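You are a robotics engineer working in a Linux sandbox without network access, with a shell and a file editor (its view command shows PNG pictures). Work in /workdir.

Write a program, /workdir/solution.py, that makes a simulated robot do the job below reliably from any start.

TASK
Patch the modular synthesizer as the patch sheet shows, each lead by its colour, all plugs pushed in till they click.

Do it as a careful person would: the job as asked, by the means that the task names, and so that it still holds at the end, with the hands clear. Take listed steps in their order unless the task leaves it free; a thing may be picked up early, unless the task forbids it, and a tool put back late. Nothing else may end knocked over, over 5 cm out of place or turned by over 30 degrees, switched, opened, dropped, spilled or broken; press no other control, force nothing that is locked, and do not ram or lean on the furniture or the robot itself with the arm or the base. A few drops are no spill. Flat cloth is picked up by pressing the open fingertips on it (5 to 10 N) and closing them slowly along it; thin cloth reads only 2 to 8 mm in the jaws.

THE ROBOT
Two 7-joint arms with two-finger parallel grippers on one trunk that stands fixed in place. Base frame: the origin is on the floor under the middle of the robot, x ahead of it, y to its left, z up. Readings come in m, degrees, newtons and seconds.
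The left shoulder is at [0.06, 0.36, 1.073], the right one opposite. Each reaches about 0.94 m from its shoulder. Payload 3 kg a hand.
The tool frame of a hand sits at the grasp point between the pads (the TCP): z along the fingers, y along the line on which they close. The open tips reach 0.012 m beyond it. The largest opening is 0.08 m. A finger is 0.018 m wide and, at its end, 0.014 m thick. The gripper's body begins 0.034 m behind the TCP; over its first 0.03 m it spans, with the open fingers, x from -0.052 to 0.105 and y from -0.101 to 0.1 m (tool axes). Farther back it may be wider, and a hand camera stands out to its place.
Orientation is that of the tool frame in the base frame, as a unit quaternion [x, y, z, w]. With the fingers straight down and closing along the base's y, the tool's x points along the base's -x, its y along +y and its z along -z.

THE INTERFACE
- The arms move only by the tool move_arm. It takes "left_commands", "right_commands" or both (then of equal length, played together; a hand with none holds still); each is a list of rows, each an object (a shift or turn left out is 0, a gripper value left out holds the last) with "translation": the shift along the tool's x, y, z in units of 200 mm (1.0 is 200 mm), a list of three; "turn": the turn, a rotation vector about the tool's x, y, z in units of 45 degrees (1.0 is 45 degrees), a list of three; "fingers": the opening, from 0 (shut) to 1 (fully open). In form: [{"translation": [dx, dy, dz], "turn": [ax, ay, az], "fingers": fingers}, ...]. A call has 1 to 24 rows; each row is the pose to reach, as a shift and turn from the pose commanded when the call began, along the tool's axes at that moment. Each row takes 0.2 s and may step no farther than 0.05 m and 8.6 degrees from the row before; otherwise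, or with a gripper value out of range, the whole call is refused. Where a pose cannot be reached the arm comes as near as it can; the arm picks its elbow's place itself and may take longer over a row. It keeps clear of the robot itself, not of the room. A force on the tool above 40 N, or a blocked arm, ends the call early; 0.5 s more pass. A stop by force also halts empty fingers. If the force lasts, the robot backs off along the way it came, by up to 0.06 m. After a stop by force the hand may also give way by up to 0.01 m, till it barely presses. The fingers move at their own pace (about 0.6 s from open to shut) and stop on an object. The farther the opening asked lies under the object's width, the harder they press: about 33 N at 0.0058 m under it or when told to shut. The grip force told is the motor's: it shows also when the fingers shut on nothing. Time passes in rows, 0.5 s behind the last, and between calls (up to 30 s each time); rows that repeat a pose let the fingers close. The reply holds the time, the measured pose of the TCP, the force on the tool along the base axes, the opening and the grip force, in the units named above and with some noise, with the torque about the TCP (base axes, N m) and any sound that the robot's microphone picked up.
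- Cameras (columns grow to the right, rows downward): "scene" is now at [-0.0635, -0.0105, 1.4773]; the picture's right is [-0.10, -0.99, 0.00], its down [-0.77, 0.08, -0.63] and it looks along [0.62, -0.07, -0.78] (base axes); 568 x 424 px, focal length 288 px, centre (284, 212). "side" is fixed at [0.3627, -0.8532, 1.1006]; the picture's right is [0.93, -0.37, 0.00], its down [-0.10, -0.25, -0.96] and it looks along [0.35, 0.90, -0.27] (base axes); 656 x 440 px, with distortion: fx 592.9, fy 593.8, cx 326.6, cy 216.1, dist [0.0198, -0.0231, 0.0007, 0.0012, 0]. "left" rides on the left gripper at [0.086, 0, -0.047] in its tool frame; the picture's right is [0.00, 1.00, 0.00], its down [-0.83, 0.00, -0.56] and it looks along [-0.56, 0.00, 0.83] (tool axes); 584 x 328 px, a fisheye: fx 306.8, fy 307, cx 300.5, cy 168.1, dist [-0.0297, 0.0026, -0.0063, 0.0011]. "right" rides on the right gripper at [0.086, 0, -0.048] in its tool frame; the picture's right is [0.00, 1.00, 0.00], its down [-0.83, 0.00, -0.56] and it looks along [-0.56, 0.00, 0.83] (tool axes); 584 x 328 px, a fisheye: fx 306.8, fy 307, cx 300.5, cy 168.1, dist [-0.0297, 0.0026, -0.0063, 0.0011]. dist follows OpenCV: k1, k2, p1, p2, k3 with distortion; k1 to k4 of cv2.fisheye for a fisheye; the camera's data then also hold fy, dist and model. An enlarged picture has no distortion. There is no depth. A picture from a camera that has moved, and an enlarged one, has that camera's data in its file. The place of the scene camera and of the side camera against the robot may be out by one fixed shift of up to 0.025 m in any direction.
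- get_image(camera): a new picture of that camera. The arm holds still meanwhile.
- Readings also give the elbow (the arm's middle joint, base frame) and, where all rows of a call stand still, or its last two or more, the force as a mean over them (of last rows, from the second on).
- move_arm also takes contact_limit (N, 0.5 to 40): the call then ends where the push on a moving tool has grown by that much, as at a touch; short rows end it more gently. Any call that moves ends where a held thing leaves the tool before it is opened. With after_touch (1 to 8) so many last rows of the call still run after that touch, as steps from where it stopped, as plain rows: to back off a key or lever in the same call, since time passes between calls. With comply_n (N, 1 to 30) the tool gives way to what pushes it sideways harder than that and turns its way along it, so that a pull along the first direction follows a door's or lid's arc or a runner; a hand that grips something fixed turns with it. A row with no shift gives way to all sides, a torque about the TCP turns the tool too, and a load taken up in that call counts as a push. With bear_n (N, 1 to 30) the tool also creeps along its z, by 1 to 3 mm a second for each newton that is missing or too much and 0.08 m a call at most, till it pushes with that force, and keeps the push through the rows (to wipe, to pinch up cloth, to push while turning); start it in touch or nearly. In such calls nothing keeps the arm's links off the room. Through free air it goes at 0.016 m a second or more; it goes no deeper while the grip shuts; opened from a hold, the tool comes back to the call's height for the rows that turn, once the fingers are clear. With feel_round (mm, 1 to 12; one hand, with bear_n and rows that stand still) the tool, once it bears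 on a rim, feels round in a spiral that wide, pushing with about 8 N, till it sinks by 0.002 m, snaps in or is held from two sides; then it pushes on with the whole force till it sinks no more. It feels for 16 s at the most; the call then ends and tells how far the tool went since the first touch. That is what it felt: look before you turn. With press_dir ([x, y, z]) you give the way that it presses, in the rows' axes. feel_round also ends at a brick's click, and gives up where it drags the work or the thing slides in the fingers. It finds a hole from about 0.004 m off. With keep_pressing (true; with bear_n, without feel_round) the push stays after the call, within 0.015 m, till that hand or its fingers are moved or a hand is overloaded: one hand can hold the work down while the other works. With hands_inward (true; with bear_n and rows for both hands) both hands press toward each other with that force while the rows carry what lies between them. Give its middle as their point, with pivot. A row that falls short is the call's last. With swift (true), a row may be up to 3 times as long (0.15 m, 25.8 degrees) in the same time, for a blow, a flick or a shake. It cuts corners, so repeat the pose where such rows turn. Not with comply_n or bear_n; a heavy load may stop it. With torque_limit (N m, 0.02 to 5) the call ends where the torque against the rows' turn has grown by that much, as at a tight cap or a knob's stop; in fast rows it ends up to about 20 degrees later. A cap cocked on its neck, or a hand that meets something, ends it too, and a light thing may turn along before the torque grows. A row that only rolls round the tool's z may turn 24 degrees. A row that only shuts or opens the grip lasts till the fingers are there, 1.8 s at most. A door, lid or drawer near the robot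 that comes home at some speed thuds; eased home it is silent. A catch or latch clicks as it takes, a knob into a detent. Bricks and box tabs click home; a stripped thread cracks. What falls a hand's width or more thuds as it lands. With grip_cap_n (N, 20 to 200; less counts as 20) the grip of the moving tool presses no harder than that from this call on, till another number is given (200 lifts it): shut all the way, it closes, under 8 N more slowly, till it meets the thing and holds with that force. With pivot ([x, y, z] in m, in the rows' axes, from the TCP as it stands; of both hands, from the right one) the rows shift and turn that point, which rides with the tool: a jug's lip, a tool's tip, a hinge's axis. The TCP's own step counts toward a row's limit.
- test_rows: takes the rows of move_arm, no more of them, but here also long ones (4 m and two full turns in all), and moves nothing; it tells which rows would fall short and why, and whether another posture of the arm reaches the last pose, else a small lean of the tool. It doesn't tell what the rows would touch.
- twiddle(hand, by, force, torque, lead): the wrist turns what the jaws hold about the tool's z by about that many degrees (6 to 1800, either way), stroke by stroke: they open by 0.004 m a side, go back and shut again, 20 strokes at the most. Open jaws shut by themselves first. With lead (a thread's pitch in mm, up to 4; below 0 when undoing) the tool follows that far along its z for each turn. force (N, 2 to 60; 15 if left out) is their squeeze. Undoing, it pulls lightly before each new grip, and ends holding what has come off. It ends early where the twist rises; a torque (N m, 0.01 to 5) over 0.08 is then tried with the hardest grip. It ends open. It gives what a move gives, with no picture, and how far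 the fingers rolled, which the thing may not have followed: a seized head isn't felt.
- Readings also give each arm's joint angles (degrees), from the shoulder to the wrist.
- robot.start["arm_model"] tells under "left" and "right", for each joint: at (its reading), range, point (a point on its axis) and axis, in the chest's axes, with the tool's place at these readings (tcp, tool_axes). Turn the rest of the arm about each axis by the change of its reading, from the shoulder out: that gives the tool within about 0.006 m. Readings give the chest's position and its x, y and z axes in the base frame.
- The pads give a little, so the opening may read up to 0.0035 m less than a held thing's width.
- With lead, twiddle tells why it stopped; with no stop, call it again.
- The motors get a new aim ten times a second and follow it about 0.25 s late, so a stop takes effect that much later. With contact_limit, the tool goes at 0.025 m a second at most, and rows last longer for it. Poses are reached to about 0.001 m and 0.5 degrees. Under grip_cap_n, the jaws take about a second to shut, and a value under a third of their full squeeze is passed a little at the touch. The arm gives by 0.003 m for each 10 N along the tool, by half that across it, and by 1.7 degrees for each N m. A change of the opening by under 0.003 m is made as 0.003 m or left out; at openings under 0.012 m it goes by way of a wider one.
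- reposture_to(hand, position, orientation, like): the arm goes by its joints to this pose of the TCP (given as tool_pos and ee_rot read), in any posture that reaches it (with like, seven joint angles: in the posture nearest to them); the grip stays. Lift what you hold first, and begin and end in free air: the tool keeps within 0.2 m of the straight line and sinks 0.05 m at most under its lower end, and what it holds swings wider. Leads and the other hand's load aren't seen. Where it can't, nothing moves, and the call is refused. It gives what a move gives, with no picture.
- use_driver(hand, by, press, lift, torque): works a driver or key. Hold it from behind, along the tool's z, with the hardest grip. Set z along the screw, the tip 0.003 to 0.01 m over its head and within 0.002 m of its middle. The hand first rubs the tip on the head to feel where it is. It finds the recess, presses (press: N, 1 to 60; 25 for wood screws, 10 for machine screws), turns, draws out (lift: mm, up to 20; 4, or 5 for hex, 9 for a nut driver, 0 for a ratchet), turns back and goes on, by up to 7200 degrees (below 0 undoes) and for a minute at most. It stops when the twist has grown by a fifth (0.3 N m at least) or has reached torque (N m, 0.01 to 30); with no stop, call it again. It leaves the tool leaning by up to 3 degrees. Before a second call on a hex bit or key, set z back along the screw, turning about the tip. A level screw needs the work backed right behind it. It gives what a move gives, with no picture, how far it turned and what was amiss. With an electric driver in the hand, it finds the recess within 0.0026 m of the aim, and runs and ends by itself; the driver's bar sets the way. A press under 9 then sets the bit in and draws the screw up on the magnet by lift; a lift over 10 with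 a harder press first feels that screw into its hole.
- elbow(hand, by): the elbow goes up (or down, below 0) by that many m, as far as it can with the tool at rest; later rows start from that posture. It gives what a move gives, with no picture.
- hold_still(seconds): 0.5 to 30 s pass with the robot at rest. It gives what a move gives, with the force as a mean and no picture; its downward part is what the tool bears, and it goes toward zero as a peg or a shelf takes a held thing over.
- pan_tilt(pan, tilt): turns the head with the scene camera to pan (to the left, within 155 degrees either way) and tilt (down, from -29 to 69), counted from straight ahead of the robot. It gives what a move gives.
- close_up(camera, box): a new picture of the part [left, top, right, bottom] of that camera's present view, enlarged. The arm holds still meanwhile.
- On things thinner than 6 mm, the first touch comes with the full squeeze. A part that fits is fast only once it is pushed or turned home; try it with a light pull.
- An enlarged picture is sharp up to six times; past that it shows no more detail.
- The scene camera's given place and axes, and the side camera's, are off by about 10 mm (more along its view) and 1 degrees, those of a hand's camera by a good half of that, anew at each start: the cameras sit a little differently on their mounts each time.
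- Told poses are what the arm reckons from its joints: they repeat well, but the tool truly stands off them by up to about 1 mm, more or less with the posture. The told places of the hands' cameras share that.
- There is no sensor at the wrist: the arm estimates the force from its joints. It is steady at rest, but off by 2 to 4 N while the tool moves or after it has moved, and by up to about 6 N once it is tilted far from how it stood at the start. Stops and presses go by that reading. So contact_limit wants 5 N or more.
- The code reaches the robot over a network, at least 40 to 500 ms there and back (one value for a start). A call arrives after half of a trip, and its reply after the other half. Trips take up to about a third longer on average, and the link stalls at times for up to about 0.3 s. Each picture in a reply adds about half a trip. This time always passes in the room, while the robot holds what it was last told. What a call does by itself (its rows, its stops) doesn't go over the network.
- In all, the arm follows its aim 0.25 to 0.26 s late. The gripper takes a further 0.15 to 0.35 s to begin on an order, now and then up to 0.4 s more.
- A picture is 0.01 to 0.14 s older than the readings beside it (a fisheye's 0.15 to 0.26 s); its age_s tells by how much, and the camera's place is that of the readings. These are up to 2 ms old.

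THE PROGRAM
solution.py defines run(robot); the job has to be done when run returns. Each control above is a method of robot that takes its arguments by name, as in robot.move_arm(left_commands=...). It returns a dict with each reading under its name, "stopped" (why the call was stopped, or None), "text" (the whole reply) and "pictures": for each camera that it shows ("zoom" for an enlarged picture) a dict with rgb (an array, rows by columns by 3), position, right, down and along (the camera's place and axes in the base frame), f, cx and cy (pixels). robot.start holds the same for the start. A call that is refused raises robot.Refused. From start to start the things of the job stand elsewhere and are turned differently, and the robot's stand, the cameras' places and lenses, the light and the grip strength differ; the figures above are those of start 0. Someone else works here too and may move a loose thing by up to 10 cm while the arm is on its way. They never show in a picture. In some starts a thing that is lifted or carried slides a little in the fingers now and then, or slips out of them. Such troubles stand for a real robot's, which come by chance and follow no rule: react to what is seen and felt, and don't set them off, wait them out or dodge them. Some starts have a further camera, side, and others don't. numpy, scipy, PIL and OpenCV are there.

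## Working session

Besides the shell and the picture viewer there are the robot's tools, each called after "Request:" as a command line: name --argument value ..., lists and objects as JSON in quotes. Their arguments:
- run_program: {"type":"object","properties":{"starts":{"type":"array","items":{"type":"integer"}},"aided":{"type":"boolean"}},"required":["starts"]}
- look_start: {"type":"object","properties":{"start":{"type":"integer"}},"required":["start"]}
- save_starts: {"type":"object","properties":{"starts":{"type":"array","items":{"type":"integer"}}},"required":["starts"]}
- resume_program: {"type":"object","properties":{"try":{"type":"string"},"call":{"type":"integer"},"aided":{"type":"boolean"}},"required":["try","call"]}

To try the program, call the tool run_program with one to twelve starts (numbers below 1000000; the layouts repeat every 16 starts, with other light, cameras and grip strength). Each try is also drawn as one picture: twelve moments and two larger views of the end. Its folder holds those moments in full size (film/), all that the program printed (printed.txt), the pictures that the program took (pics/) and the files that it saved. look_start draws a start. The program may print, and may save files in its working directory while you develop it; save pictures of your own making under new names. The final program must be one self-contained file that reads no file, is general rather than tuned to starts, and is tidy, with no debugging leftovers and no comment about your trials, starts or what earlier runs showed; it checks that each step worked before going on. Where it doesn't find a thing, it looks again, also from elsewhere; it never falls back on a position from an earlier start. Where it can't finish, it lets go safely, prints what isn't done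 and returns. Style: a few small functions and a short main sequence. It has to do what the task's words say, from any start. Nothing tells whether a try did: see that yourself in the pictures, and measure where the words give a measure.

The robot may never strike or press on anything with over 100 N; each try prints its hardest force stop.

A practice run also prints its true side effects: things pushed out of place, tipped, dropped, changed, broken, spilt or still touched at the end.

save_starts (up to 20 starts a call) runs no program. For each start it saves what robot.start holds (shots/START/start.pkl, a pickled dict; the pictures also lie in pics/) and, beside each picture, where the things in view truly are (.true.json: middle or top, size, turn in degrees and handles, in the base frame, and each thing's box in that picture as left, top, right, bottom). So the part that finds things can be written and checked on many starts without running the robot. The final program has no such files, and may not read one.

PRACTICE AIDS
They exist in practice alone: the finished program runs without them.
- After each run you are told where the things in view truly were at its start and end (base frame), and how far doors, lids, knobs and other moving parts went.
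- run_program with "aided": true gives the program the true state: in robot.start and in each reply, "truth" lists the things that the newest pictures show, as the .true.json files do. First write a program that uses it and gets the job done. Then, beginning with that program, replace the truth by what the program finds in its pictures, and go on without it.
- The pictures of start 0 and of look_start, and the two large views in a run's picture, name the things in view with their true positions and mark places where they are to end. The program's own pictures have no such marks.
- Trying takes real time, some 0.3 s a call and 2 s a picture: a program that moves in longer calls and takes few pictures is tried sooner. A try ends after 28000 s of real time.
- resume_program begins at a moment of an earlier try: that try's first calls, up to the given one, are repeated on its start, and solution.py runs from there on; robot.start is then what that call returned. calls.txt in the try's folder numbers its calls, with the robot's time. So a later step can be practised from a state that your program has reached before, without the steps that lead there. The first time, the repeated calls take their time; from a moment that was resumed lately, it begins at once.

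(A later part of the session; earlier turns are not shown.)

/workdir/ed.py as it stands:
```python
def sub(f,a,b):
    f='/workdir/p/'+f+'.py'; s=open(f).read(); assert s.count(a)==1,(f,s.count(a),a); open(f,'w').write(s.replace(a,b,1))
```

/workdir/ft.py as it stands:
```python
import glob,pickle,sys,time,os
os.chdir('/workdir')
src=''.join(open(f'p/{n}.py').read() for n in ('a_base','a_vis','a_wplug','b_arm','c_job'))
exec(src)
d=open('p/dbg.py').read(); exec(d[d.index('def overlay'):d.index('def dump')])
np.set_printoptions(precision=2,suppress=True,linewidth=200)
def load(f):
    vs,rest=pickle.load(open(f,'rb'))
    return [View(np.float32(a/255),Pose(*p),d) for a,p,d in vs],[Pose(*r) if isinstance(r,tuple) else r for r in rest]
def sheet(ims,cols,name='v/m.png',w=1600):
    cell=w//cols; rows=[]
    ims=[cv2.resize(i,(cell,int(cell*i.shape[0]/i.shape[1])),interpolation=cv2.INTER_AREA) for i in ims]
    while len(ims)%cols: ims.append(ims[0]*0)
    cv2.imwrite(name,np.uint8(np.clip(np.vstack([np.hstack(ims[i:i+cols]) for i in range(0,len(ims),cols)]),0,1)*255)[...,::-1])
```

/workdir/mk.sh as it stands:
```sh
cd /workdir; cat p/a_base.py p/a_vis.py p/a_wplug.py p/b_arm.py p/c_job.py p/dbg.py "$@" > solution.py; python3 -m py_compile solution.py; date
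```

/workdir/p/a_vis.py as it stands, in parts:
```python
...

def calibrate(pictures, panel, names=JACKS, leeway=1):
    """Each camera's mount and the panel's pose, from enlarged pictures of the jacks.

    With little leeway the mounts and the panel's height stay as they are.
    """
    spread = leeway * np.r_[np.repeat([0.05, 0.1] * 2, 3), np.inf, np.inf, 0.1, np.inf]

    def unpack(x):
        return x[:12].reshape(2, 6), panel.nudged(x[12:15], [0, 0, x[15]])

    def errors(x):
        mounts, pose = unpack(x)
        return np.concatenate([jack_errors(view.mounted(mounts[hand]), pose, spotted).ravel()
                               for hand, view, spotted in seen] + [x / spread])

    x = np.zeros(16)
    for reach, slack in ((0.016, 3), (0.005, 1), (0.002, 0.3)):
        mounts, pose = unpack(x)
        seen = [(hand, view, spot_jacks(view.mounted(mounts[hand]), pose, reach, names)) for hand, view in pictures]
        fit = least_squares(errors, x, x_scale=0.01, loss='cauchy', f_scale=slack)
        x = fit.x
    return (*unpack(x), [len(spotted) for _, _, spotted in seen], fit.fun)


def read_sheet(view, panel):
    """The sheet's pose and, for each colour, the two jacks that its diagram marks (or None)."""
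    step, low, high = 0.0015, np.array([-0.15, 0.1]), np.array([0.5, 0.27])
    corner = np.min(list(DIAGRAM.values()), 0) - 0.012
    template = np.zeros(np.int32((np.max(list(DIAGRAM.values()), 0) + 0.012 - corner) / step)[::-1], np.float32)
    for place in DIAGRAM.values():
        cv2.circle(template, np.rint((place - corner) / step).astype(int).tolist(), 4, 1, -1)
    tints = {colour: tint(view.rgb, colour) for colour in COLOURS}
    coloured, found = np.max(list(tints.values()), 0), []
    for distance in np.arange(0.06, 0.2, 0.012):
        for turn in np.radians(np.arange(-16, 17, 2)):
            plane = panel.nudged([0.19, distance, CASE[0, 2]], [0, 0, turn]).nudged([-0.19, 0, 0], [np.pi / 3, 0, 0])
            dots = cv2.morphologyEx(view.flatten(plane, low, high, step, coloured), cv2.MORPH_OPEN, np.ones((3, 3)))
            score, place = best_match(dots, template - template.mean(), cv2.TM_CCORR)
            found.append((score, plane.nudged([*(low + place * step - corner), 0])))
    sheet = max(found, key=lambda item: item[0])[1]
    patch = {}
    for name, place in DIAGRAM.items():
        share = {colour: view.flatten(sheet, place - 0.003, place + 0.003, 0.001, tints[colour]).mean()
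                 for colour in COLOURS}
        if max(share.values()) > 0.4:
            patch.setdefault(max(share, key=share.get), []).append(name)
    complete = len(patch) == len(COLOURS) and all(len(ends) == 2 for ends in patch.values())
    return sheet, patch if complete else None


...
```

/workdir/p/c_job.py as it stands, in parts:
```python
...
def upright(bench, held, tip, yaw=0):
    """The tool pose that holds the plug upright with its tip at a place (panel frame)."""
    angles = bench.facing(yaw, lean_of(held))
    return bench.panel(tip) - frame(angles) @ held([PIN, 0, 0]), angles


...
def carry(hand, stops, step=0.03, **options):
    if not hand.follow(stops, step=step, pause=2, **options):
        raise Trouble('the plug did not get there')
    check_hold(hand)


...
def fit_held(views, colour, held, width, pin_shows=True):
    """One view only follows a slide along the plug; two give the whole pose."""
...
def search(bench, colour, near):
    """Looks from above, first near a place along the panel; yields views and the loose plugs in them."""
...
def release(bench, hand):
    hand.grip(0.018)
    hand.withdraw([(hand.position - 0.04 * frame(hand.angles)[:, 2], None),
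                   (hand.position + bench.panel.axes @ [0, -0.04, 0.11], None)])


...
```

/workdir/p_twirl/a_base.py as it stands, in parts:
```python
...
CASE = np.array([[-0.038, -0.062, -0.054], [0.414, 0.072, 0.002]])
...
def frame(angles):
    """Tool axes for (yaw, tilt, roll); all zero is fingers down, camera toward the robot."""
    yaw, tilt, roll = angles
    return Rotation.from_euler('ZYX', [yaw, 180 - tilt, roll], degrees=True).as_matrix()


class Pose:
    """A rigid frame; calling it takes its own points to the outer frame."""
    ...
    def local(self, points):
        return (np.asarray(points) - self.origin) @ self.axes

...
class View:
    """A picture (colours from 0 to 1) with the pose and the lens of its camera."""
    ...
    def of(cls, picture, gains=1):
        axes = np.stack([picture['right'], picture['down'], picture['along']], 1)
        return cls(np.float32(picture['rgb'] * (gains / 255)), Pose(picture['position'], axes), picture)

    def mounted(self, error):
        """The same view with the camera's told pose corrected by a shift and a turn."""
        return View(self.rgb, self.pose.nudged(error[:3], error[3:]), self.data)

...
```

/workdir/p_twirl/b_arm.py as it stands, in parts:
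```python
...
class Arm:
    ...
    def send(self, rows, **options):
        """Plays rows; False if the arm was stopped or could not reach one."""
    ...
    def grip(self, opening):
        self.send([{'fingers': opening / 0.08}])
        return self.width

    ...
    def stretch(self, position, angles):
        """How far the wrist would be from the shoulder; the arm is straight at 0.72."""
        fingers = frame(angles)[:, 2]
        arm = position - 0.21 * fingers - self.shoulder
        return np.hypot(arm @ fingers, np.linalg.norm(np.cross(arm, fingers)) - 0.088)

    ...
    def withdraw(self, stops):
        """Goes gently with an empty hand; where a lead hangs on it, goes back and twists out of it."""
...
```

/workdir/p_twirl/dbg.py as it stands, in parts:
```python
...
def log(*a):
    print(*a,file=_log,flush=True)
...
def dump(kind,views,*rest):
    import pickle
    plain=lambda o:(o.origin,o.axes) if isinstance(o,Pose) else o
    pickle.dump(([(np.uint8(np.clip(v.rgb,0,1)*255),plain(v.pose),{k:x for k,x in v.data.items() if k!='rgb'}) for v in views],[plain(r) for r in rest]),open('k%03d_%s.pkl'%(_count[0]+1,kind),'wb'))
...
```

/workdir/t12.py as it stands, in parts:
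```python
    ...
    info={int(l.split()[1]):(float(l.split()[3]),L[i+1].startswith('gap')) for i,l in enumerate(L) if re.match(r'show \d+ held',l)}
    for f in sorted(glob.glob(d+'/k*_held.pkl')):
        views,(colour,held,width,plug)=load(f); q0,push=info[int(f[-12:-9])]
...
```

```bash
cd /workdir && ls runs/020_start24/pics | head -40 | tr '\n' ' '; cat runs/020_start24/pics/$(ls runs/020_start24/pics | grep zoom.*json | head -1); head -30 runs/020_start24/calls.txt | cut -c1-150; head -20 runs/020_start24/log.txt | cut -c1-250
```

```text
000_left.json 000_left.png 000_right.json 000_right.png 000_scene.json 000_scene.png 000_side.json 000_side.png 002_left.json 002_left.png 003_left.json 003_left.png 005_right.json 005_right.png 006_right.json 006_right.png 010_left.json 010_left.png 012_zoom.json 012_zoom.png 015_zoom.json 015_zoom.png 017_zoom.json 017_zoom.png 020_zoom.json 020_zoom.png 025_right.json 025_right.png 027_zoom.json 027_zoom.png 029_zoom.json 029_zoom.png 032_zoom.json 032_zoom.png 038_right.json 038_right.png 042_zoom.json 042_zoom.png 045_zoom.json 045_zoom.png {"position": [0.645, 0.1096, 0.8693], "right": [0.0001, 1.0, 0.0004], "down": [0.4627, -0.0003, 0.8865], "along": [0.8865, 0.0001, -0.4627], "f": 624.5, "cx": 290.5, "cy": 302.8, "age_s": 0.171}1 1.7 s move_arm
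2 1.9 s get_image
3 2.1 s get_image
4 4.5 s move_arm
5 4.6 s get_image
6 4.9 s get_image
7 7.4 s reposture_to
8 9.2 s move_arm
9 9.3 s get_image
10 11.3 s move_arm
11 11.4 s close_up
12 13.7 s move_arm
13 13.9 s close_up
14 16.6 s move_arm
15 16.7 s close_up
16 20.4 s move_arm
17 20.6 s close_up
18 22.1 s move_arm
19 24.9 s reposture_to
20 28.5 s move_arm
21 28.6 s get_image
22 30.8 s move_arm
23 30.9 s close_up
24 33.2 s move_arm
25 33.4 s close_up
26 35.7 s move_arm
27 35.9 s close_up
28 39.9 s hold_still
29 41.3 s move_arm
30 43.8 s reposture_to
    ok  left t=1.7 at [0.5502, 0.1997, 1.0599] F [0.3, -0.2, 0.3] w 0.0 q [8, -9, 11, 134, -2, 46, 20] el [0.09, 0.34, 1.4]  [0.0, 10.0, 0.0]
    ok  right t=4.5 at [0.5502, -0.1994, 1.0602] F [0.2, 2.4, -1.5] w 0.0 q [12, -9, 7, 134, -3, 46, 20] el [0.09, -0.34, 1.4]  [0.0, 10.0, 0.0]
    ok  left t=9.2 at [0.6551, 0.1008, 0.994] F [0.2, 0.2, 0.9] w 0.0 q [14, 14, 8, 122, -52, 18, 68] el [0.21, 0.31, 1.36]  [0.0, 35.0, 0.0]
    ok  left t=11.3 at [0.7435, 0.11, 0.8682] F [-0.1, -0.6, 1.7] w 0.0 q [11, 39, 8, 101, -46, 18, 58] el [0.32, 0.3, 1.27]  [0.0, 28.0, 0.0]
    ok  left t=13.7 at [0.7565, 0.131, 0.9104] F [-1.0, -1.2, -0.7] w 0.0 q [-8, 46, 34, 84, -27, 54, -3] el [0.34, 0.35, 1.25]  [-35.0, 5.0, 0.0]
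    ok  left t=16.6 at [0.7787, 0.1067, 0.8882] F [-1.6, -0.7, -0.4] w 0.0 q [4, 54, 24, 67, -21, 63, 49] el [0.36, 0.3, 1.2]  [20.0, 0.0, 0.0]
    ok  left t=20.4 at [0.7705, 0.1551, 0.875] F [-0.7, -1.5, -0.1] w 0.0 q [-28, 57, 51, 91, -30, 37, -45] el [0.35, 0.44, 1.2]  [-70.0, 25.0, 0.0]
    ok  left t=22.1 at [0.7703, 0.1551, 1.0001] F [1.0, -0.7, 0.4] w 0.0 q [-32, 48, 59, 90, -25, 48, -45] el [0.32, 0.44, 1.25]  [-70.0, 25.0, 0.0]
    ok  right t=28.5 at [0.6549, 0.0205, 0.9948] F [-0.7, 3.6, -0.9] w 0.0 q [20, 23, 15, 108, -54, 30, 75] el [0.24, -0.27, 1.33]  [0.0, 35.0, 0.0]
    ok  right t=30.8 at [0.7432, -0.0511, 0.8676] F [-0.6, 2.8, 0.6] w 0.0 q [12, 43, 13, 95, -49, 24, 62] el [0.32, -0.28, 1.25]  [0.0, 28.0, 0.0]
    ok  right t=33.2 at [0.7569, -0.0707, 0.9106] F [0.6, 1.5, -2.0] w 0.0 q [-4, 51, 37, 76, -32, 58, 2] el [0.35, -0.33, 1.22]  [35.0, 5.0, 0.0]
    ok  right t=35.7 at [0.7711, -0.0959, 0.8753] F [1.2, 2.3, -1.7] w 0.0 q [-21, 60, 50, 86, -32, 38, -40] el [0.36, -0.41, 1.19]  [70.0, 25.0, 0.0]
calibration [-0.0022  0.0018  0.0089  0.0066  0.0042 -0.0157 -0.0018 -0.0033  0.0011  0.0051  0.0161 -0.009 ] [0.797  0.284  0.7916] -89.74947448961217 [5, 9, 5, 8, 5, 8, 8] [0.083  0.2874 1.1288]
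===== pink MAIN IN 0 39.9
state {'panel': ([0.7970003365706662, 0.2839724071544539, 0.791616403008962], [[0.004372481083774394, 0.9999904406588954, 0.0], [-0.9999904406588954, 0.004372481083774394, 0.0], [0.0, 0.0, 0.9999999999999999]]), 'sheet': ([0.8635231178611277, 0.28805
    ok  right t=41.3 at [0.7707, -0.0958, 1.0002] F [1.0, -0.2, -2.2] w 0.0 q [-25, 50, 58, 85, -27, 49, -40] el [0.34, -0.41, 1.24]  [70.0, 25.0, 0.0]
    ok  right t=44.9 at [0.6384, -0.1263, 1.0122] F [-1.5, 1.7, -0.6] w 0.0 q [23, 15, -1, 109, -1, 54, 23] el [0.21, -0.3, 1.36]  [0.0, 3.0, 0.0]
search pink [(1.08, [0.476, 0.003, -0.048], 70), (1.02, [0.488, 0.046, -0.048], 70), (0.75, [0.542, 0.024, -0.048], -120), (0.73, [0.631, 0.002, -0.048], -110)]
grasp 7.7 right [ 0.7972 -0.2057  0.7525] [-110.  -15.    0.]
    ok  right t=51.5 at [0.7603, -0.192, 0.8828] F [0.6, 0.5, -0.2] w 0.0199 q [20, 40, -11, 91, 28, 45, 103] el [0.31, -0.28, 1.26]  [-110.0, -15.0, 0.0]
```

```bash
cd /workdir && cat > t16.py <<'EOF'
from ft import *
import json,re
base=open('p/a_vis.py').read(); base=base[base.index('def calibrate'):base.index('def read_sheet')]
def variant(k):
    g=dict(globals()); exec(base.replace('[x / spread]','[x / spread, np.full(%d, x[14] / 0.001)]'%k),g); return g['calibrate']
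for d in sys.argv[1:]:
    d='runs/'+d; L=open(d+'/log.txt').read()
    st=eval(re.search(r'^state (.*)$',L,re.M)[1]); n=len(eval(re.search(r'^calibration .*(\[[\d, ]+\])',L,re.M)[1]))
    pics=[];hand=0
    for f in sorted(glob.glob(d+'/pics/0[0-4]*.json')):
        if int(f.split('/')[-1][:3])<7: continue
        if 'right' in f: hand=1
        if 'zoom' in f and len(pics)<n:
            j=json.load(open(f)); j['rgb']=cv2.imread(f[:-4]+'png')[...,::-1]; pics.append((hand,View.of(j,np.array(st['hands'][hand][1]))))
    p0=Pose(*st['panel']); p0.origin[2]=0.794
    old=np.array([h[0] for h in st['hands']])
    fs=[f for f in sorted(glob.glob(d+'/k*_held.pkl')) if len(pickle.load(open(f,'rb'))[0])==2]
    who=[]; last=None
    for l in L.split('\n'):
        if l.startswith('   '): last=l.split()[1]
        m=re.match(r'show \d+ held (\S+) .*\[([^\]]*)\]$',l.strip())
        if m and np.array(m[2].split(),float).any(): who.append(int(last=='right'))
    pick=[i for h in (0,1) for i in [j for j in range(len(fs)) if who[j]==h][:4]]
    for k in (0,10,30):
        m,p,c,e=variant(k)(pics,p0); out=[]
        for i in pick:
            views,(colour,held,width,plug)=load(fs[i]); hs=(1-who[i],who[i]); vs=[]
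            for v,h in zip(views,hs):
                R=Rotation.from_rotvec(old[h][3:]).as_matrix(); ax=v.pose.axes@R.T
                vs.append(View(v.rgb,Pose(v.pose.origin-ax@old[h][:3],ax),v.data).mounted(m[h]))
            pl,q=fit_held(vs,colour,held,width); out.append((q,np.linalg.norm(pl.out)*1000))
        print(d[5:],k,'z %.4f'%p.origin[2],'err',np.percentile(np.abs(e[:-16-k]),[50,90]),'q',np.array(out)[:,0],'out',np.array(out)[:,1].round(1),flush=True)
EOF
export OMP_NUM_THREADS=1; (python3 t16.py 020_start24 020_start28 020_start22 > o1.txt & python3 t16.py 020_start19 020_start25 020_start18 > o2.txt; wait); cat o1.txt o2.txt
```

```text
020_start24 0 z 0.7916 err [0.09 0.3 ] q [0.42 0.16 0.28 0.35 0.52 0.82 0.57 0.75] out [0.7 2.8 0.3 0.6 1.2 1.2 0.7 1. ]
020_start24 10 z 0.7940 err [0.13 0.55] q [0.63 0.71 0.75 0.78 0.67 0.86 0.75 0.87] out [1.9 1.9 2.2 1.7 0.7 1.1 0.8 1.2]
020_start24 30 z 0.7940 err [0.13 0.59] q [0.64 0.72 0.76 0.79 0.67 0.86 0.74 0.86] out [1.9 1.9 2.2 1.7 0.8 1.2 1.  1.4]
020_start28 0 z 0.7929 err [0.08 0.2 ] q [0.73 0.8  0.62 0.84 0.72 0.79 0.75 0.81] out [1.3 2.4 1.3 2.2 0.5 0.4 0.3 0.3]
020_start28 10 z 0.7940 err [0.09 0.26] q [0.79 0.83 0.72 0.82 0.73 0.75 0.74 0.77] out [0.4 1.1 0.2 0.8 0.6 0.9 0.6 1.1]
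020_start28 30 z 0.7940 err [0.09 0.27] q [0.79 0.83 0.72 0.81 0.73 0.75 0.74 0.77] out [0.3 1.1 0.2 0.8 0.6 0.9 0.7 1.1]
020_start22 0 z 0.7937 err [0.13 0.4 ] q [0.71 0.79 0.72 0.9  0.7  0.79 0.62 0.82] out [1.2 1.  1.1 0.9 1.1 1.2 1.1 1.1]
020_start22 10 z 0.7940 err [0.13 0.42] q [0.72 0.79 0.75 0.91 0.71 0.8  0.65 0.82] out [0.9 0.7 0.9 0.6 0.9 0.9 0.9 0.8]
020_start22 30 z 0.7940 err [0.13 0.42] q [0.72 0.79 0.75 0.91 0.71 0.8  0.65 0.82] out [0.9 0.7 0.9 0.6 0.9 0.9 0.9 0.8]
020_start19 0 z 0.7921 err [0.08 0.23] q [0.67 0.84 0.64 0.69 0.73 0.81 0.78 0.8 ] out [0.5 2.6 1.7 2.5 1.2 1.8 1.5 2.1]
020_start19 10 z 0.7939 err [0.14 0.33] q [0.71 0.89 0.8  0.81 0.75 0.81 0.83 0.87] out [1.2 0.1 0.2 0.3 0.7 0.4 0.5 0.2]
020_start19 30 z 0.7940 err [0.14 0.32] q [0.72 0.88 0.81 0.81 0.74 0.79 0.83 0.87] out [1.3 0.1 0.3 0.2 0.8 0.5 0.6 0.2]
020_start25 0 z 0.7944 err [0.08 0.2 ] q [0.79 0.85 0.82 0.75 0.71 0.73 0.82 0.68] out [1.2 1.2 0.9 1.1 0.9 0.6 0.9 0.6]
020_start25 10 z 0.7940 err [0.08 0.23] q [0.78 0.86 0.81 0.75 0.71 0.74 0.83 0.7 ] out [0.7 0.7 0.4 0.5 0.5 0.2 0.5 0.1]
020_start25 30 z 0.7940 err [0.08 0.23] q [0.78 0.86 0.81 0.75 0.71 0.75 0.83 0.71] out [0.7 0.7 0.4 0.5 0.5 0.1 0.5 0.1]
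020_start18 0 z 0.7939 err [0.08 0.24] q [0.75 0.79 0.7  0.8  0.87 0.8  0.67 0.78] out [0.4 0.3 0.7 0.3 0.5 1.2 0.9 1.5]
020_start18 10 z 0.7940 err [0.07 0.24] q [0.76 0.78 0.7  0.8  0.87 0.79 0.68 0.79] out [0.3 0.5 0.6 0.3 0.3 1.  0.7 1.3]
020_start18 30 z 0.7940 err [0.07 0.24] q [0.77 0.78 0.7  0.8  0.87 0.78 0.68 0.79] out [0.3 0.5 0.6 0.3 0.3 1.  0.7 1.3]
```

```bash
cd /workdir && cat > e.py <<'EOF'
from ed import sub
sub('a_vis', '''    With little leeway the mounts and the panel's height stay as they are.
''', '''    The rough height is kept unless the pictures speak clearly against it. With little
    leeway the mounts stay as they are, too.
''')
sub('a_vis', '[x / spread])', '[x / spread, np.full(10, x[14] / 0.001)])')
sub('c_job', '> 0.6 + 10 * farther', '> 0.7 + 10 * farther')
sub('b_arm', '''        self.misses, self.clicked = [], False
''', '''        self.misses, self.clicked, self.thickness = [], False, 0
''')
sub('b_arm', '''        self.send([{'fingers': opening / 0.08}])
''', '''        self.send([{'fingers': opening / 0.08}])
        if opening == 0:
            self.thickness = self.width
''')
sub('c_job', 'fit_held(views, colour, held, hand.width, pin_shows)', 'fit_held(views, colour, held, min(hand.width, hand.thickness), pin_shows)')
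sub('c_job', "dump('held', views, colour, held, hand.width, plug)", "dump('held', views, colour, held, min(hand.width, hand.thickness), plug)")
sub('c_job', '''    """Pushes till the plug clicks and shows seated; between pushes it may align itself in the hole."""''',
 '''    """Pushes till the plug clicks and stays seated when let go; between pushes it may align itself in the hole."""''')
sub('c_job', '''pressing=True, pause=1)
        shoulder =''', '''pressing=True, pause=1)
        if hand.clicked:
            hand.grip(0.018)
        shoulder =''')
sub('c_job', '''            return True
        hand.grip(0.016)
''', '''            return True
        if not hand.clicked and gap > 0.009:
            break
        hand.grip(0.016)
''')
sub('c_job', '''def release(bench, hand):
    hand.grip(0.018)
    hand.withdraw([(hand.position - 0.04 * frame(hand.angles)[:, 2], None),
                   (hand.position + bench.panel.axes @ [0, -0.04, 0.11], None)])


''', '')
sub('c_job', '''            return release(bench, hand)
''', '''            return hand.withdraw([(hand.position - 0.04 * frame(hand.angles)[:, 2], None),
                                  (hand.position + bench.panel.axes @ [0, -0.04, 0.11], None)])
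''')
sub('c_job', '''    """Brings a lead's second plug over its jack, the slack laid behind."""
''', '''    """Brings a lead's second plug over its jack, the slack laid behind.

    A plug that lay on the far side of the first goes round behind that, or its cable would wind round it.
    """
    way = np.sign(jack[0] - anchor[0])
    far_side = (bench.panel.local(hand.position)[0] - anchor[0]) * way < 0
    log('far', far_side)
''')
sub('c_job', '''    over = next((x for x in np.linspace(anchor[0], jack[0], 6)
                 if hand.stretch(*upright(bench, held, [x, 0.05, 0.14])) < 0.69), jack[0])
    log('over', over - anchor[0])
    tips = [[over, -0.06, 0.13], [over, 0.05, 0.14], [jack[0], 0.05, 0.12], jack + [0, 0.045, 0.05], jack + [0, 0, 0.04]]
    carry(hand, [upright(bench, held, tip) for tip in tips], 0.02)
''', '''    stops = [upright(bench, held, anchor + [-0.015 * way, y, 0.13], 35 * way) for y in (-0.06, 0.025)]
    if not far_side or hand.stretch(*stops[1]) > 0.7:
        log('note unreachable') if far_side else None
        stops = [upright(bench, held, jack + [0, -0.05, 0.12])]
    carry(hand, stops + [upright(bench, held, jack + tip) for tip in ([0, 0.05, 0.12], [0, 0.045, 0.05], [0, 0, 0.04])], 0.02)
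''')
sub('c_job', '''    """Back row first and short leads before long ones, so that no lead covers a jack still needed."""''',
 '''    """Back row first and from the middle outward, so that no lead covers a jack still needed."""''')
sub('c_job', "abs(first[0] - second[0])\n", "abs(first[0] + second[0] - CASE[:, 0].sum())\n")
EOF
python3 e.py; grep -n '^=====\|TROUBLE\|BAD\|tracked' runs/020_start17/log.txt | cut -c1-230 | sed -n 5,50p
```

```text
214:===== red VCO RAMP 0 350.8
303:TROUBLE the plug is not in the fingers
312:note tracked 0.0005 [5, 5] 0.18
323:===== red FILTER IN 0 503.4
374:===== orange VCA IN 0 580.1
420:===== orange FILTER OUT 0 660.0
474:===== purple VCA CV 0 742.1
520:===== purple ENV OUT 0 823.2
566:===== green ENV GATE 0 896.2
612:===== green KEYS GATE 0 971.6
658:===== blue LFO TRIANGLE 0 1047.1
711:===== blue FILTER CV 0 1127.0
766:===== review all 0 0
786:===== red VCO RAMP 0 1240.5
799:TROUBLE no loose red plug can be taken
808:note tracked 0.0003 [3, 1] 0.09
817:===== red FILTER IN 1 1307.2
987:TROUBLE the plug did not go in
989:    BAD left t=1535.3 at [0.6095, -0.0008, 0.8143] F [-5.4, -1.1, -0.1] w 0.0096 q [14, 48, 22, 88, -11, 61, 34] el [0.33, 0.26, 1.23] ["stopped in row 19 (left hand): the force on the tool changed by as much as was asked; the
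998:note tracked 0.0028 [3, 1] 0.54
1024:===== red VCO RAMP 0 1620.0
1070:===== red FILTER IN 0 1708.2
1085:TROUBLE the plug is not in the fingers
1094:note tracked 0.0024 [2, 1] 0.31
1107:===== red FILTER IN 0 1797.3
1122:TROUBLE the plug is not in the fingers
1131:note tracked 0.0026 [2, 1] 0.26
1144:===== red FILTER IN 0 1887.6
1159:TROUBLE the plug is not in the fingers
1168:note tracked 0.0028 [2, 1] 0.14
1183:===== review all 0 0
1205:===== red FILTER IN 0 2014.9
1220:TROUBLE the plug is not in the fingers
1229:note tracked 0.0026 [3, 1] 0.87
1242:===== red FILTER IN 0 2104.3
1257:TROUBLE the plug is not in the fingers
1266:note tracked 0.0024 [3, 1] 0.57
1279:===== red FILTER IN 0 2192.5
1294:TROUBLE the plug is not in the fingers
1303:note tracked 0.0028 [3, 1] 0.11
1316:===== red FILTER IN 0 2281.7
1331:TROUBLE the plug is not in the fingers
1340:note tracked 0.0029 [3, 1] 0.16
1349:===== red FILTER IN 0 2364.9
1364:TROUBLE the plug is not in the fingers
1373:note tracked 0.0027 [3, 1] 0.33
```

```bash
cd /workdir && sed -n '817,840p;985,997p;1070,1086p' runs/020_start17/log.txt | grep -v ^state | cut -c1-260; grep -n '^=====\|TROUBLE\|BAD\|tracked' runs/020_start17/log.txt | cut -c1-200 | sed -n 51,90p
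```

```text
===== red FILTER IN 1 1307.2
    ok  left t=1309.1 at [0.7347, 0.0496, 0.9454] F [1.1, 0.7, -0.3] w 0.0211 q [19, 33, 6, 98, -26, 28, 41] el [0.28, 0.27, 1.29]  [-4.0, 25.0, 0.0]
    ok  left t=1315.1 at [0.7736, 0.0459, 0.8193] F [-1.8, 1.5, 6.2] w 0.0211 q [21, 52, 3, 85, -28, 21, 43] el [0.34, 0.25, 1.2]  [-4.0, 25.0, 0.0]
    ok  left t=1320.7 at [0.7739, 0.046, 0.8189] F [-1.5, 1.6, 7.1] w 0.0108 q [21, 52, 3, 85, -28, 22, 43] el [0.34, 0.25, 1.2]  [-4.0, 25.0, 0.0]
    ok  left t=1324.1 at [0.7741, 0.0462, 0.8505] F [1.3, 0.6, -0.4] w 0.0101 q [19, 48, 5, 86, -29, 24, 43] el [0.33, 0.26, 1.22] ['heard: pop'] [-4.0, 25.0, 0.0]
show 115 held 0.566 [10.4  0.5 20.7] 24.8 [16.3  0.6 33.4] 0.0101 [0. 0.]
spot 0.06
    ok  left t=1329.0 at [0.6041, 0.0581, 1.0781] F [0.7, -0.8, -4.2] w 0.0101 q [12, 12, 11, 105, 25, 64, 83] el [0.2, 0.31, 1.37] ['heard: pop, pop'] [71.0, -25.0, 0.0]
    ok  left t=1331.6 at [0.5854, 0.0801, 1.0624] F [-1.1, -0.4, -3.9] w 0.0101 q [-2, 13, 12, 122, 85, 77, 47] el [0.21, 0.35, 1.36]  [86.0, -80.0, 0.0]
    ok  right t=1337.2 at [0.4763, -0.0549, 1.1089] F [3.0, 0.8, 1.3] w 0.0221 q [15, -8, 1, 145, 105, 76, -138] el [0.09, -0.35, 1.4]  [86.0, 90.0, 0.0]
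show 116 held 0.658 [16.8 -0.4 25.4] 30.5 [23.9 -0.3 37.5] 0.0101 [0.37  0.136]
    ok  right t=1339.9 at [0.5802, -0.0008, 1.0735] F [2.9, 1.1, 1.4] w 0.0221 q [16, 13, 3, 124, 106, 74, -139] el [0.2, -0.31, 1.36]  [86.0, 90.0, 0.0]
    ok  right t=1341.1 at [0.5829, 0.0367, 1.0783] F [4.4, 0.2, 2.4] w 0.0221 q [19, 15, 5, 120, 109, 70, -138] el [0.21, -0.3, 1.36]  [86.0, 90.0, 0.0]
    ok  right t=1342.3 at [0.5828, 0.0363, 1.0784] F [3.1, 0.2, 2.2] w 0.0022 q [19, 15, 5, 120, 109, 70, -138] el [0.21, -0.3, 1.36]  [86.0, 90.0, 0.0]
    ok  left t=1343.5 at [0.5856, 0.0799, 1.0624] F [-1.1, -0.2, -1.7] w 0.0221 q [-2, 13, 12, 122, 85, 77, 47] el [0.21, 0.35, 1.36]  [86.0, -80.0, 0.0]
    ok  left t=1344.5 at [0.5854, 0.0725, 1.0673] F [-0.9, 1.2, -3.6] w 0.0218 q [-2, 14, 13, 122, 89, 80, 45] el [0.21, 0.35, 1.36]  [86.0, -86.0, 0.0]
    ok  left t=1345.7 at [0.5856, 0.0716, 1.0669] F [-0.4, 1.3, -2.7] w 0.0101 q [-2, 14, 13, 122, 89, 80, 45] el [0.22, 0.35, 1.36]  [86.0, -86.0, 0.0]
    ok  right t=1346.9 at [0.583, 0.0363, 1.0785] F [4.1, 0.4, 2.6] w 0.0223 q [19, 15, 5, 120, 109, 70, -138] el [0.21, -0.3, 1.36]  [86.0, 90.0, 0.0]
    ok  right t=1348.9 at [0.4767, -0.055, 1.1088] F [3.9, 0.8, 1.2] w 0.0223 q [14, -8, 2, 145, 105, 76, -138] el [0.09, -0.35, 1.4]  [86.0, 90.0, 0.0]
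show 117 held 0.78 [ 9.2 -0.3 19.7] 24.5 [15.  -0.2 32.4] 0.0101 [ 0.445 -0.222]
    ok  left t=1357.2 at [0.5867, 0.091, 1.0686] F [1.8, -2.6, -2.7] w 0.0101 q [14, 9, 11, 108, 9, 65, 77] el [0.18, 0.31, 1.37]  [56.0, -10.0, 0.0]
    ok  left t=1364.8 at [0.7739, 0.0477, 0.869] F [0.3, 0.9, -0.3] w 0.0101 q [6, 48, 21, 88, -27, 23, 10] el [0.34, 0.3, 1.23]  [-29.0, 24.0, 0.0]
    ok  left t=1366.1 at [0.7742, 0.0465, 0.8703] F [1.1, 1.4, 0.0] w 0.0101 q [6, 48, 21, 88, -27, 23, 11] el [0.34, 0.3, 1.23]  [-29.0, 24.0, 0.0]
    ok  left t=1518.9 at [0.7691, 0.0488, 0.8073] F [0.3, -0.5, 0.4] w 0.0094 q [6, 55, 19, 87, -26, 19, 4] el [0.36, 0.3, 1.19]  [-34.0, 24.0, 0.0]
    ok  left t=1521.3 at [0.7689, 0.0497, 0.837] F [2.2, 1.5, -1.6] w 0.0094 q [4, 52, 22, 88, -27, 21, 5] el [0.35, 0.31, 1.21]  [-34.0, 24.0, 0.0]
TROUBLE the plug did not go in
scene 140 trouble
    BAD left t=1535.3 at [0.6095, -0.0008, 0.8143] F [-5.4, -1.1, -0.1] w 0.0096 q [14, 48, 22, 88, -11, 61, 34] el [0.33, 0.26, 1.23] ["stopped in row 19 (left hand): the force on the tool changed by as much as was asked; the commanded pose now lies on the ro
    ok  left t=1537.5 at [0.6098, -0.0006, 0.8147] F [-2.5, -1.0, 0.6] w 0.0602 q [14, 48, 22, 88, -11, 61, 35] el [0.33, 0.26, 1.23]  [-3.0, -15.0, -0.0]
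    ok  left t=1538.3 at [0.6097, -0.0006, 0.8146] F [-2.4, -0.9, 0.6] w 0.0602 q [14, 48, 22, 88, -11, 61, 35] el [0.33, 0.26, 1.23]  [-3.0, -15.0, -0.0]
    ok  left t=1560.0 at [0.484, 0.3039, 1.0579] F [-1.5, -0.4, -0.8] w 0.0602 q [-8, -20, 14, 142, 6, 58, 2] el [0.03, 0.34, 1.4]  [0.0, 0.0, 0.0]
    ok  left t=1562.1 at [0.5495, 0.1993, 1.0612] F [0.6, 0.0, -2.2] w 0.0 q [-5, -10, 23, 133, 2, 46, 17] el [0.08, 0.33, 1.4]  [0.0, 10.0, 0.0]
    ok  right t=1564.6 at [0.5503, -0.1998, 1.06] F [-0.7, 0.6, -0.4] w 0.0 q [4, -9, 15, 133, -1, 46, 19] el [0.08, -0.34, 1.4]  [0.0, 10.0, 0.0]
    ok  left t=1568.7 at [0.5372, 0.0567, 0.9362] F [-1.4, 0.2, -0.1] w 0.0 q [4, 13, 30, 126, -24, 39, 77] el [0.2, 0.31, 1.36]  [26.0, 10.0, 0.0]
    ok  left t=1569.8 at [0.5375, 0.057, 1.0004] F [0.1, -0.5, 0.2] w 0.0 q [3, 6, 32, 124, -16, 47, 70] el [0.16, 0.31, 1.38]  [26.0, 10.0, 0.0]
    ok  right t=1574.5 at [0.6538, -0.1761, 0.935] F [1.6, -0.1, 0.1] w 0.0 q [6, 18, 11, 119, -4, 33, -7] el [0.23, -0.33, 1.35]  [26.0, 10.0, 0.0]
===== red FILTER IN 0 1708.2
    ok  left t=1709.2 at [0.599, 0.0603, 1.0011] F [-0.2, -1.6, -1.2] w 0.0185 q [13, 17, 24, 110, -36, 58, 106] el [0.21, 0.29, 1.35]  [51.0, 23.0, 0.0]
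    ok  left t=1712.9 at [0.4892, 0.006, 1.0142] F [0.5, -0.3, -1.9] w 0.0 q [63, 5, -23, 122, -1, 52, 67] el [0.13, 0.28, 1.38]  [26.0, 3.0, 0.0]
search red [(0.99, [0.019, -0.148, -0.048], 136), (0.63, [0.007, -0.147, -0.048], 126)]
grasp 6.3 right [0.4799 0.06   0.7563] [-44.  -2.  -9.]
    ok  right t=1722.9 at [0.4519, 0.0318, 0.8805] F [1.2, 0.4, 0.7] w 0.0192 q [21, 17, 22, 133, -10, 23, 95] el [0.2, -0.27, 1.35]  [-44.0, -2.0, -9.0]
show 153 pick 0.556 [ 0.008 -0.144 -0.053] 128.2 [ 0.141 -0.173  0.975]
    ok  right t=1725.1 at [0.4802, 0.0597, 0.8263] F [1.2, -0.3, 1.2] w 0.0192 q [26, 29, 17, 124, -16, 20, 99] el [0.25, -0.24, 1.31]  [-44.0, -2.0, -9.0]
show 154 pick 0.547 [ 0.013 -0.134 -0.081] 109.7 [-0.544  0.107  0.833]
grasp 51.1 right [0.4856 0.0678 0.756 ] [-82.   0.  -9.]
    ok  right t=1729.7 at [0.4857, 0.0685, 0.7697] F [0.5, -0.6, 1.1] w 0.0192 q [75, 42, -27, 117, 31, 21, 109] el [0.16, -0.11, 1.26]  [-82.0, 0.0, -9.0]
    ok  right t=1731.1 at [0.4857, 0.0673, 0.7561] F [0.8, -0.6, 0.3] w 0.0192 q [77, 44, -28, 116, 36, 21, 106] el [0.16, -0.1, 1.25]  [-82.0, 0.0, -9.0]
short by 7.875216890806946e-05
    ok  right t=1732.3 at [0.4857, 0.0673, 0.756] F [0.7, -0.7, 0.5] w 0.0 q [77, 44, -28, 116, 36, 21, 106] el [0.16, -0.1, 1.25]  [-82.0, 0.0, -9.0]
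TROUBLE the plug is not in the fingers
scene 155 trouble
1382:===== blue LFO TRIANGLE 0 2447.2
1397:TROUBLE the plug is not in the fingers
1406:note tracked 0.0027 [3, 1] 0.13
1422:===== blue LFO TRIANGLE 0 2536.5
1438:    BAD left t=2562.0 at [0.5882, -0.0221, 0.828] F [2.1, -0.4, 1.9] w 0.0 q [14, 44, 35, 103, -80, 64, -38] el [0.31, 0.25, 1.25] ['stopped in row 3 (left hand): the held thing left the tool; th
1439:TROUBLE the plug did not get there
1448:note tracked 0.0025 [3, 1] 0.17
1457:===== blue LFO TRIANGLE 0 2617.7
1475:TROUBLE it found no way there; nothing moved
1486:note tracked 0.0029 [3, 1] 0.28
1495:===== blue LFO TRIANGLE 0 2720.5
1541:===== blue FILTER CV 0 2798.9
1560:TROUBLE no loose blue plug can be taken
1569:note tracked 0.0026 [3, 1] 0.14
1582:===== blue LFO TRIANGLE 1 2893.2
1621:===== blue FILTER CV 0 2968.4
1632:    BAD right t=2987.7 at [0.4853, 0.1165, 0.9889] F [1.6, 1.7, 0.0] w 0.0192 q [27, 18, 24, 110, -20, 47, 57] el [0.2, -0.25, 1.35] ['stops so far: 1, the hardest at 40 N', 'stopped in row 5 (ri
1646:TROUBLE no loose blue plug can be taken
1653:note tracked 0.0027 [2, 1] 0.08
1668:===== review all 0 0
```

```bash
cd /workdir; ls; wc -l p/*; cat x.py; cat mk.sh
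```

```text
R.pkl
R0.pkl
R1.pkl
__pycache__
ba0.py
blk.sh
dev.py
dm.py
dv.py
e.py
e1.py
e10.py
e11.py
e2.py
e3.py
e4.py
e5.py
e6.py
e7.py
e8.py
e9.py
ed.py
fp.py
ft.py
hv.py
jq.py
kin.py
last.py
lg.sh
lib0.py
lib1.py
mk.sh
mont.py
o1.txt
o2.txt
p
p_015
p_019
p_020
p_twirl
pics
pt.py
rs.py
runs
sd.py
shots
side0.py
sol_keep.py
solution.py
start0
t1.py
t10.py
t11.py
t12.py
t13.py
t14.py
t15.py
t16.py
t2.py
t3.py
t4.py
t5.py
t6.py
t7.py
t8.py
t9.py
tr.sh
v
x.py
  159 p/a_base.py
  100 p/a_vis.py
  113 p/a_wplug.py
  168 p/b_arm.py
  680 p/c_job.py
   67 p/dbg.py
 1287 total
LIMIT=4
cd /workdir; cat p/a_base.py p/a_vis.py p/a_wplug.py p/b_arm.py p/c_job.py p/dbg.py "$@" > solution.py; python3 -m py_compile solution.py; date
```

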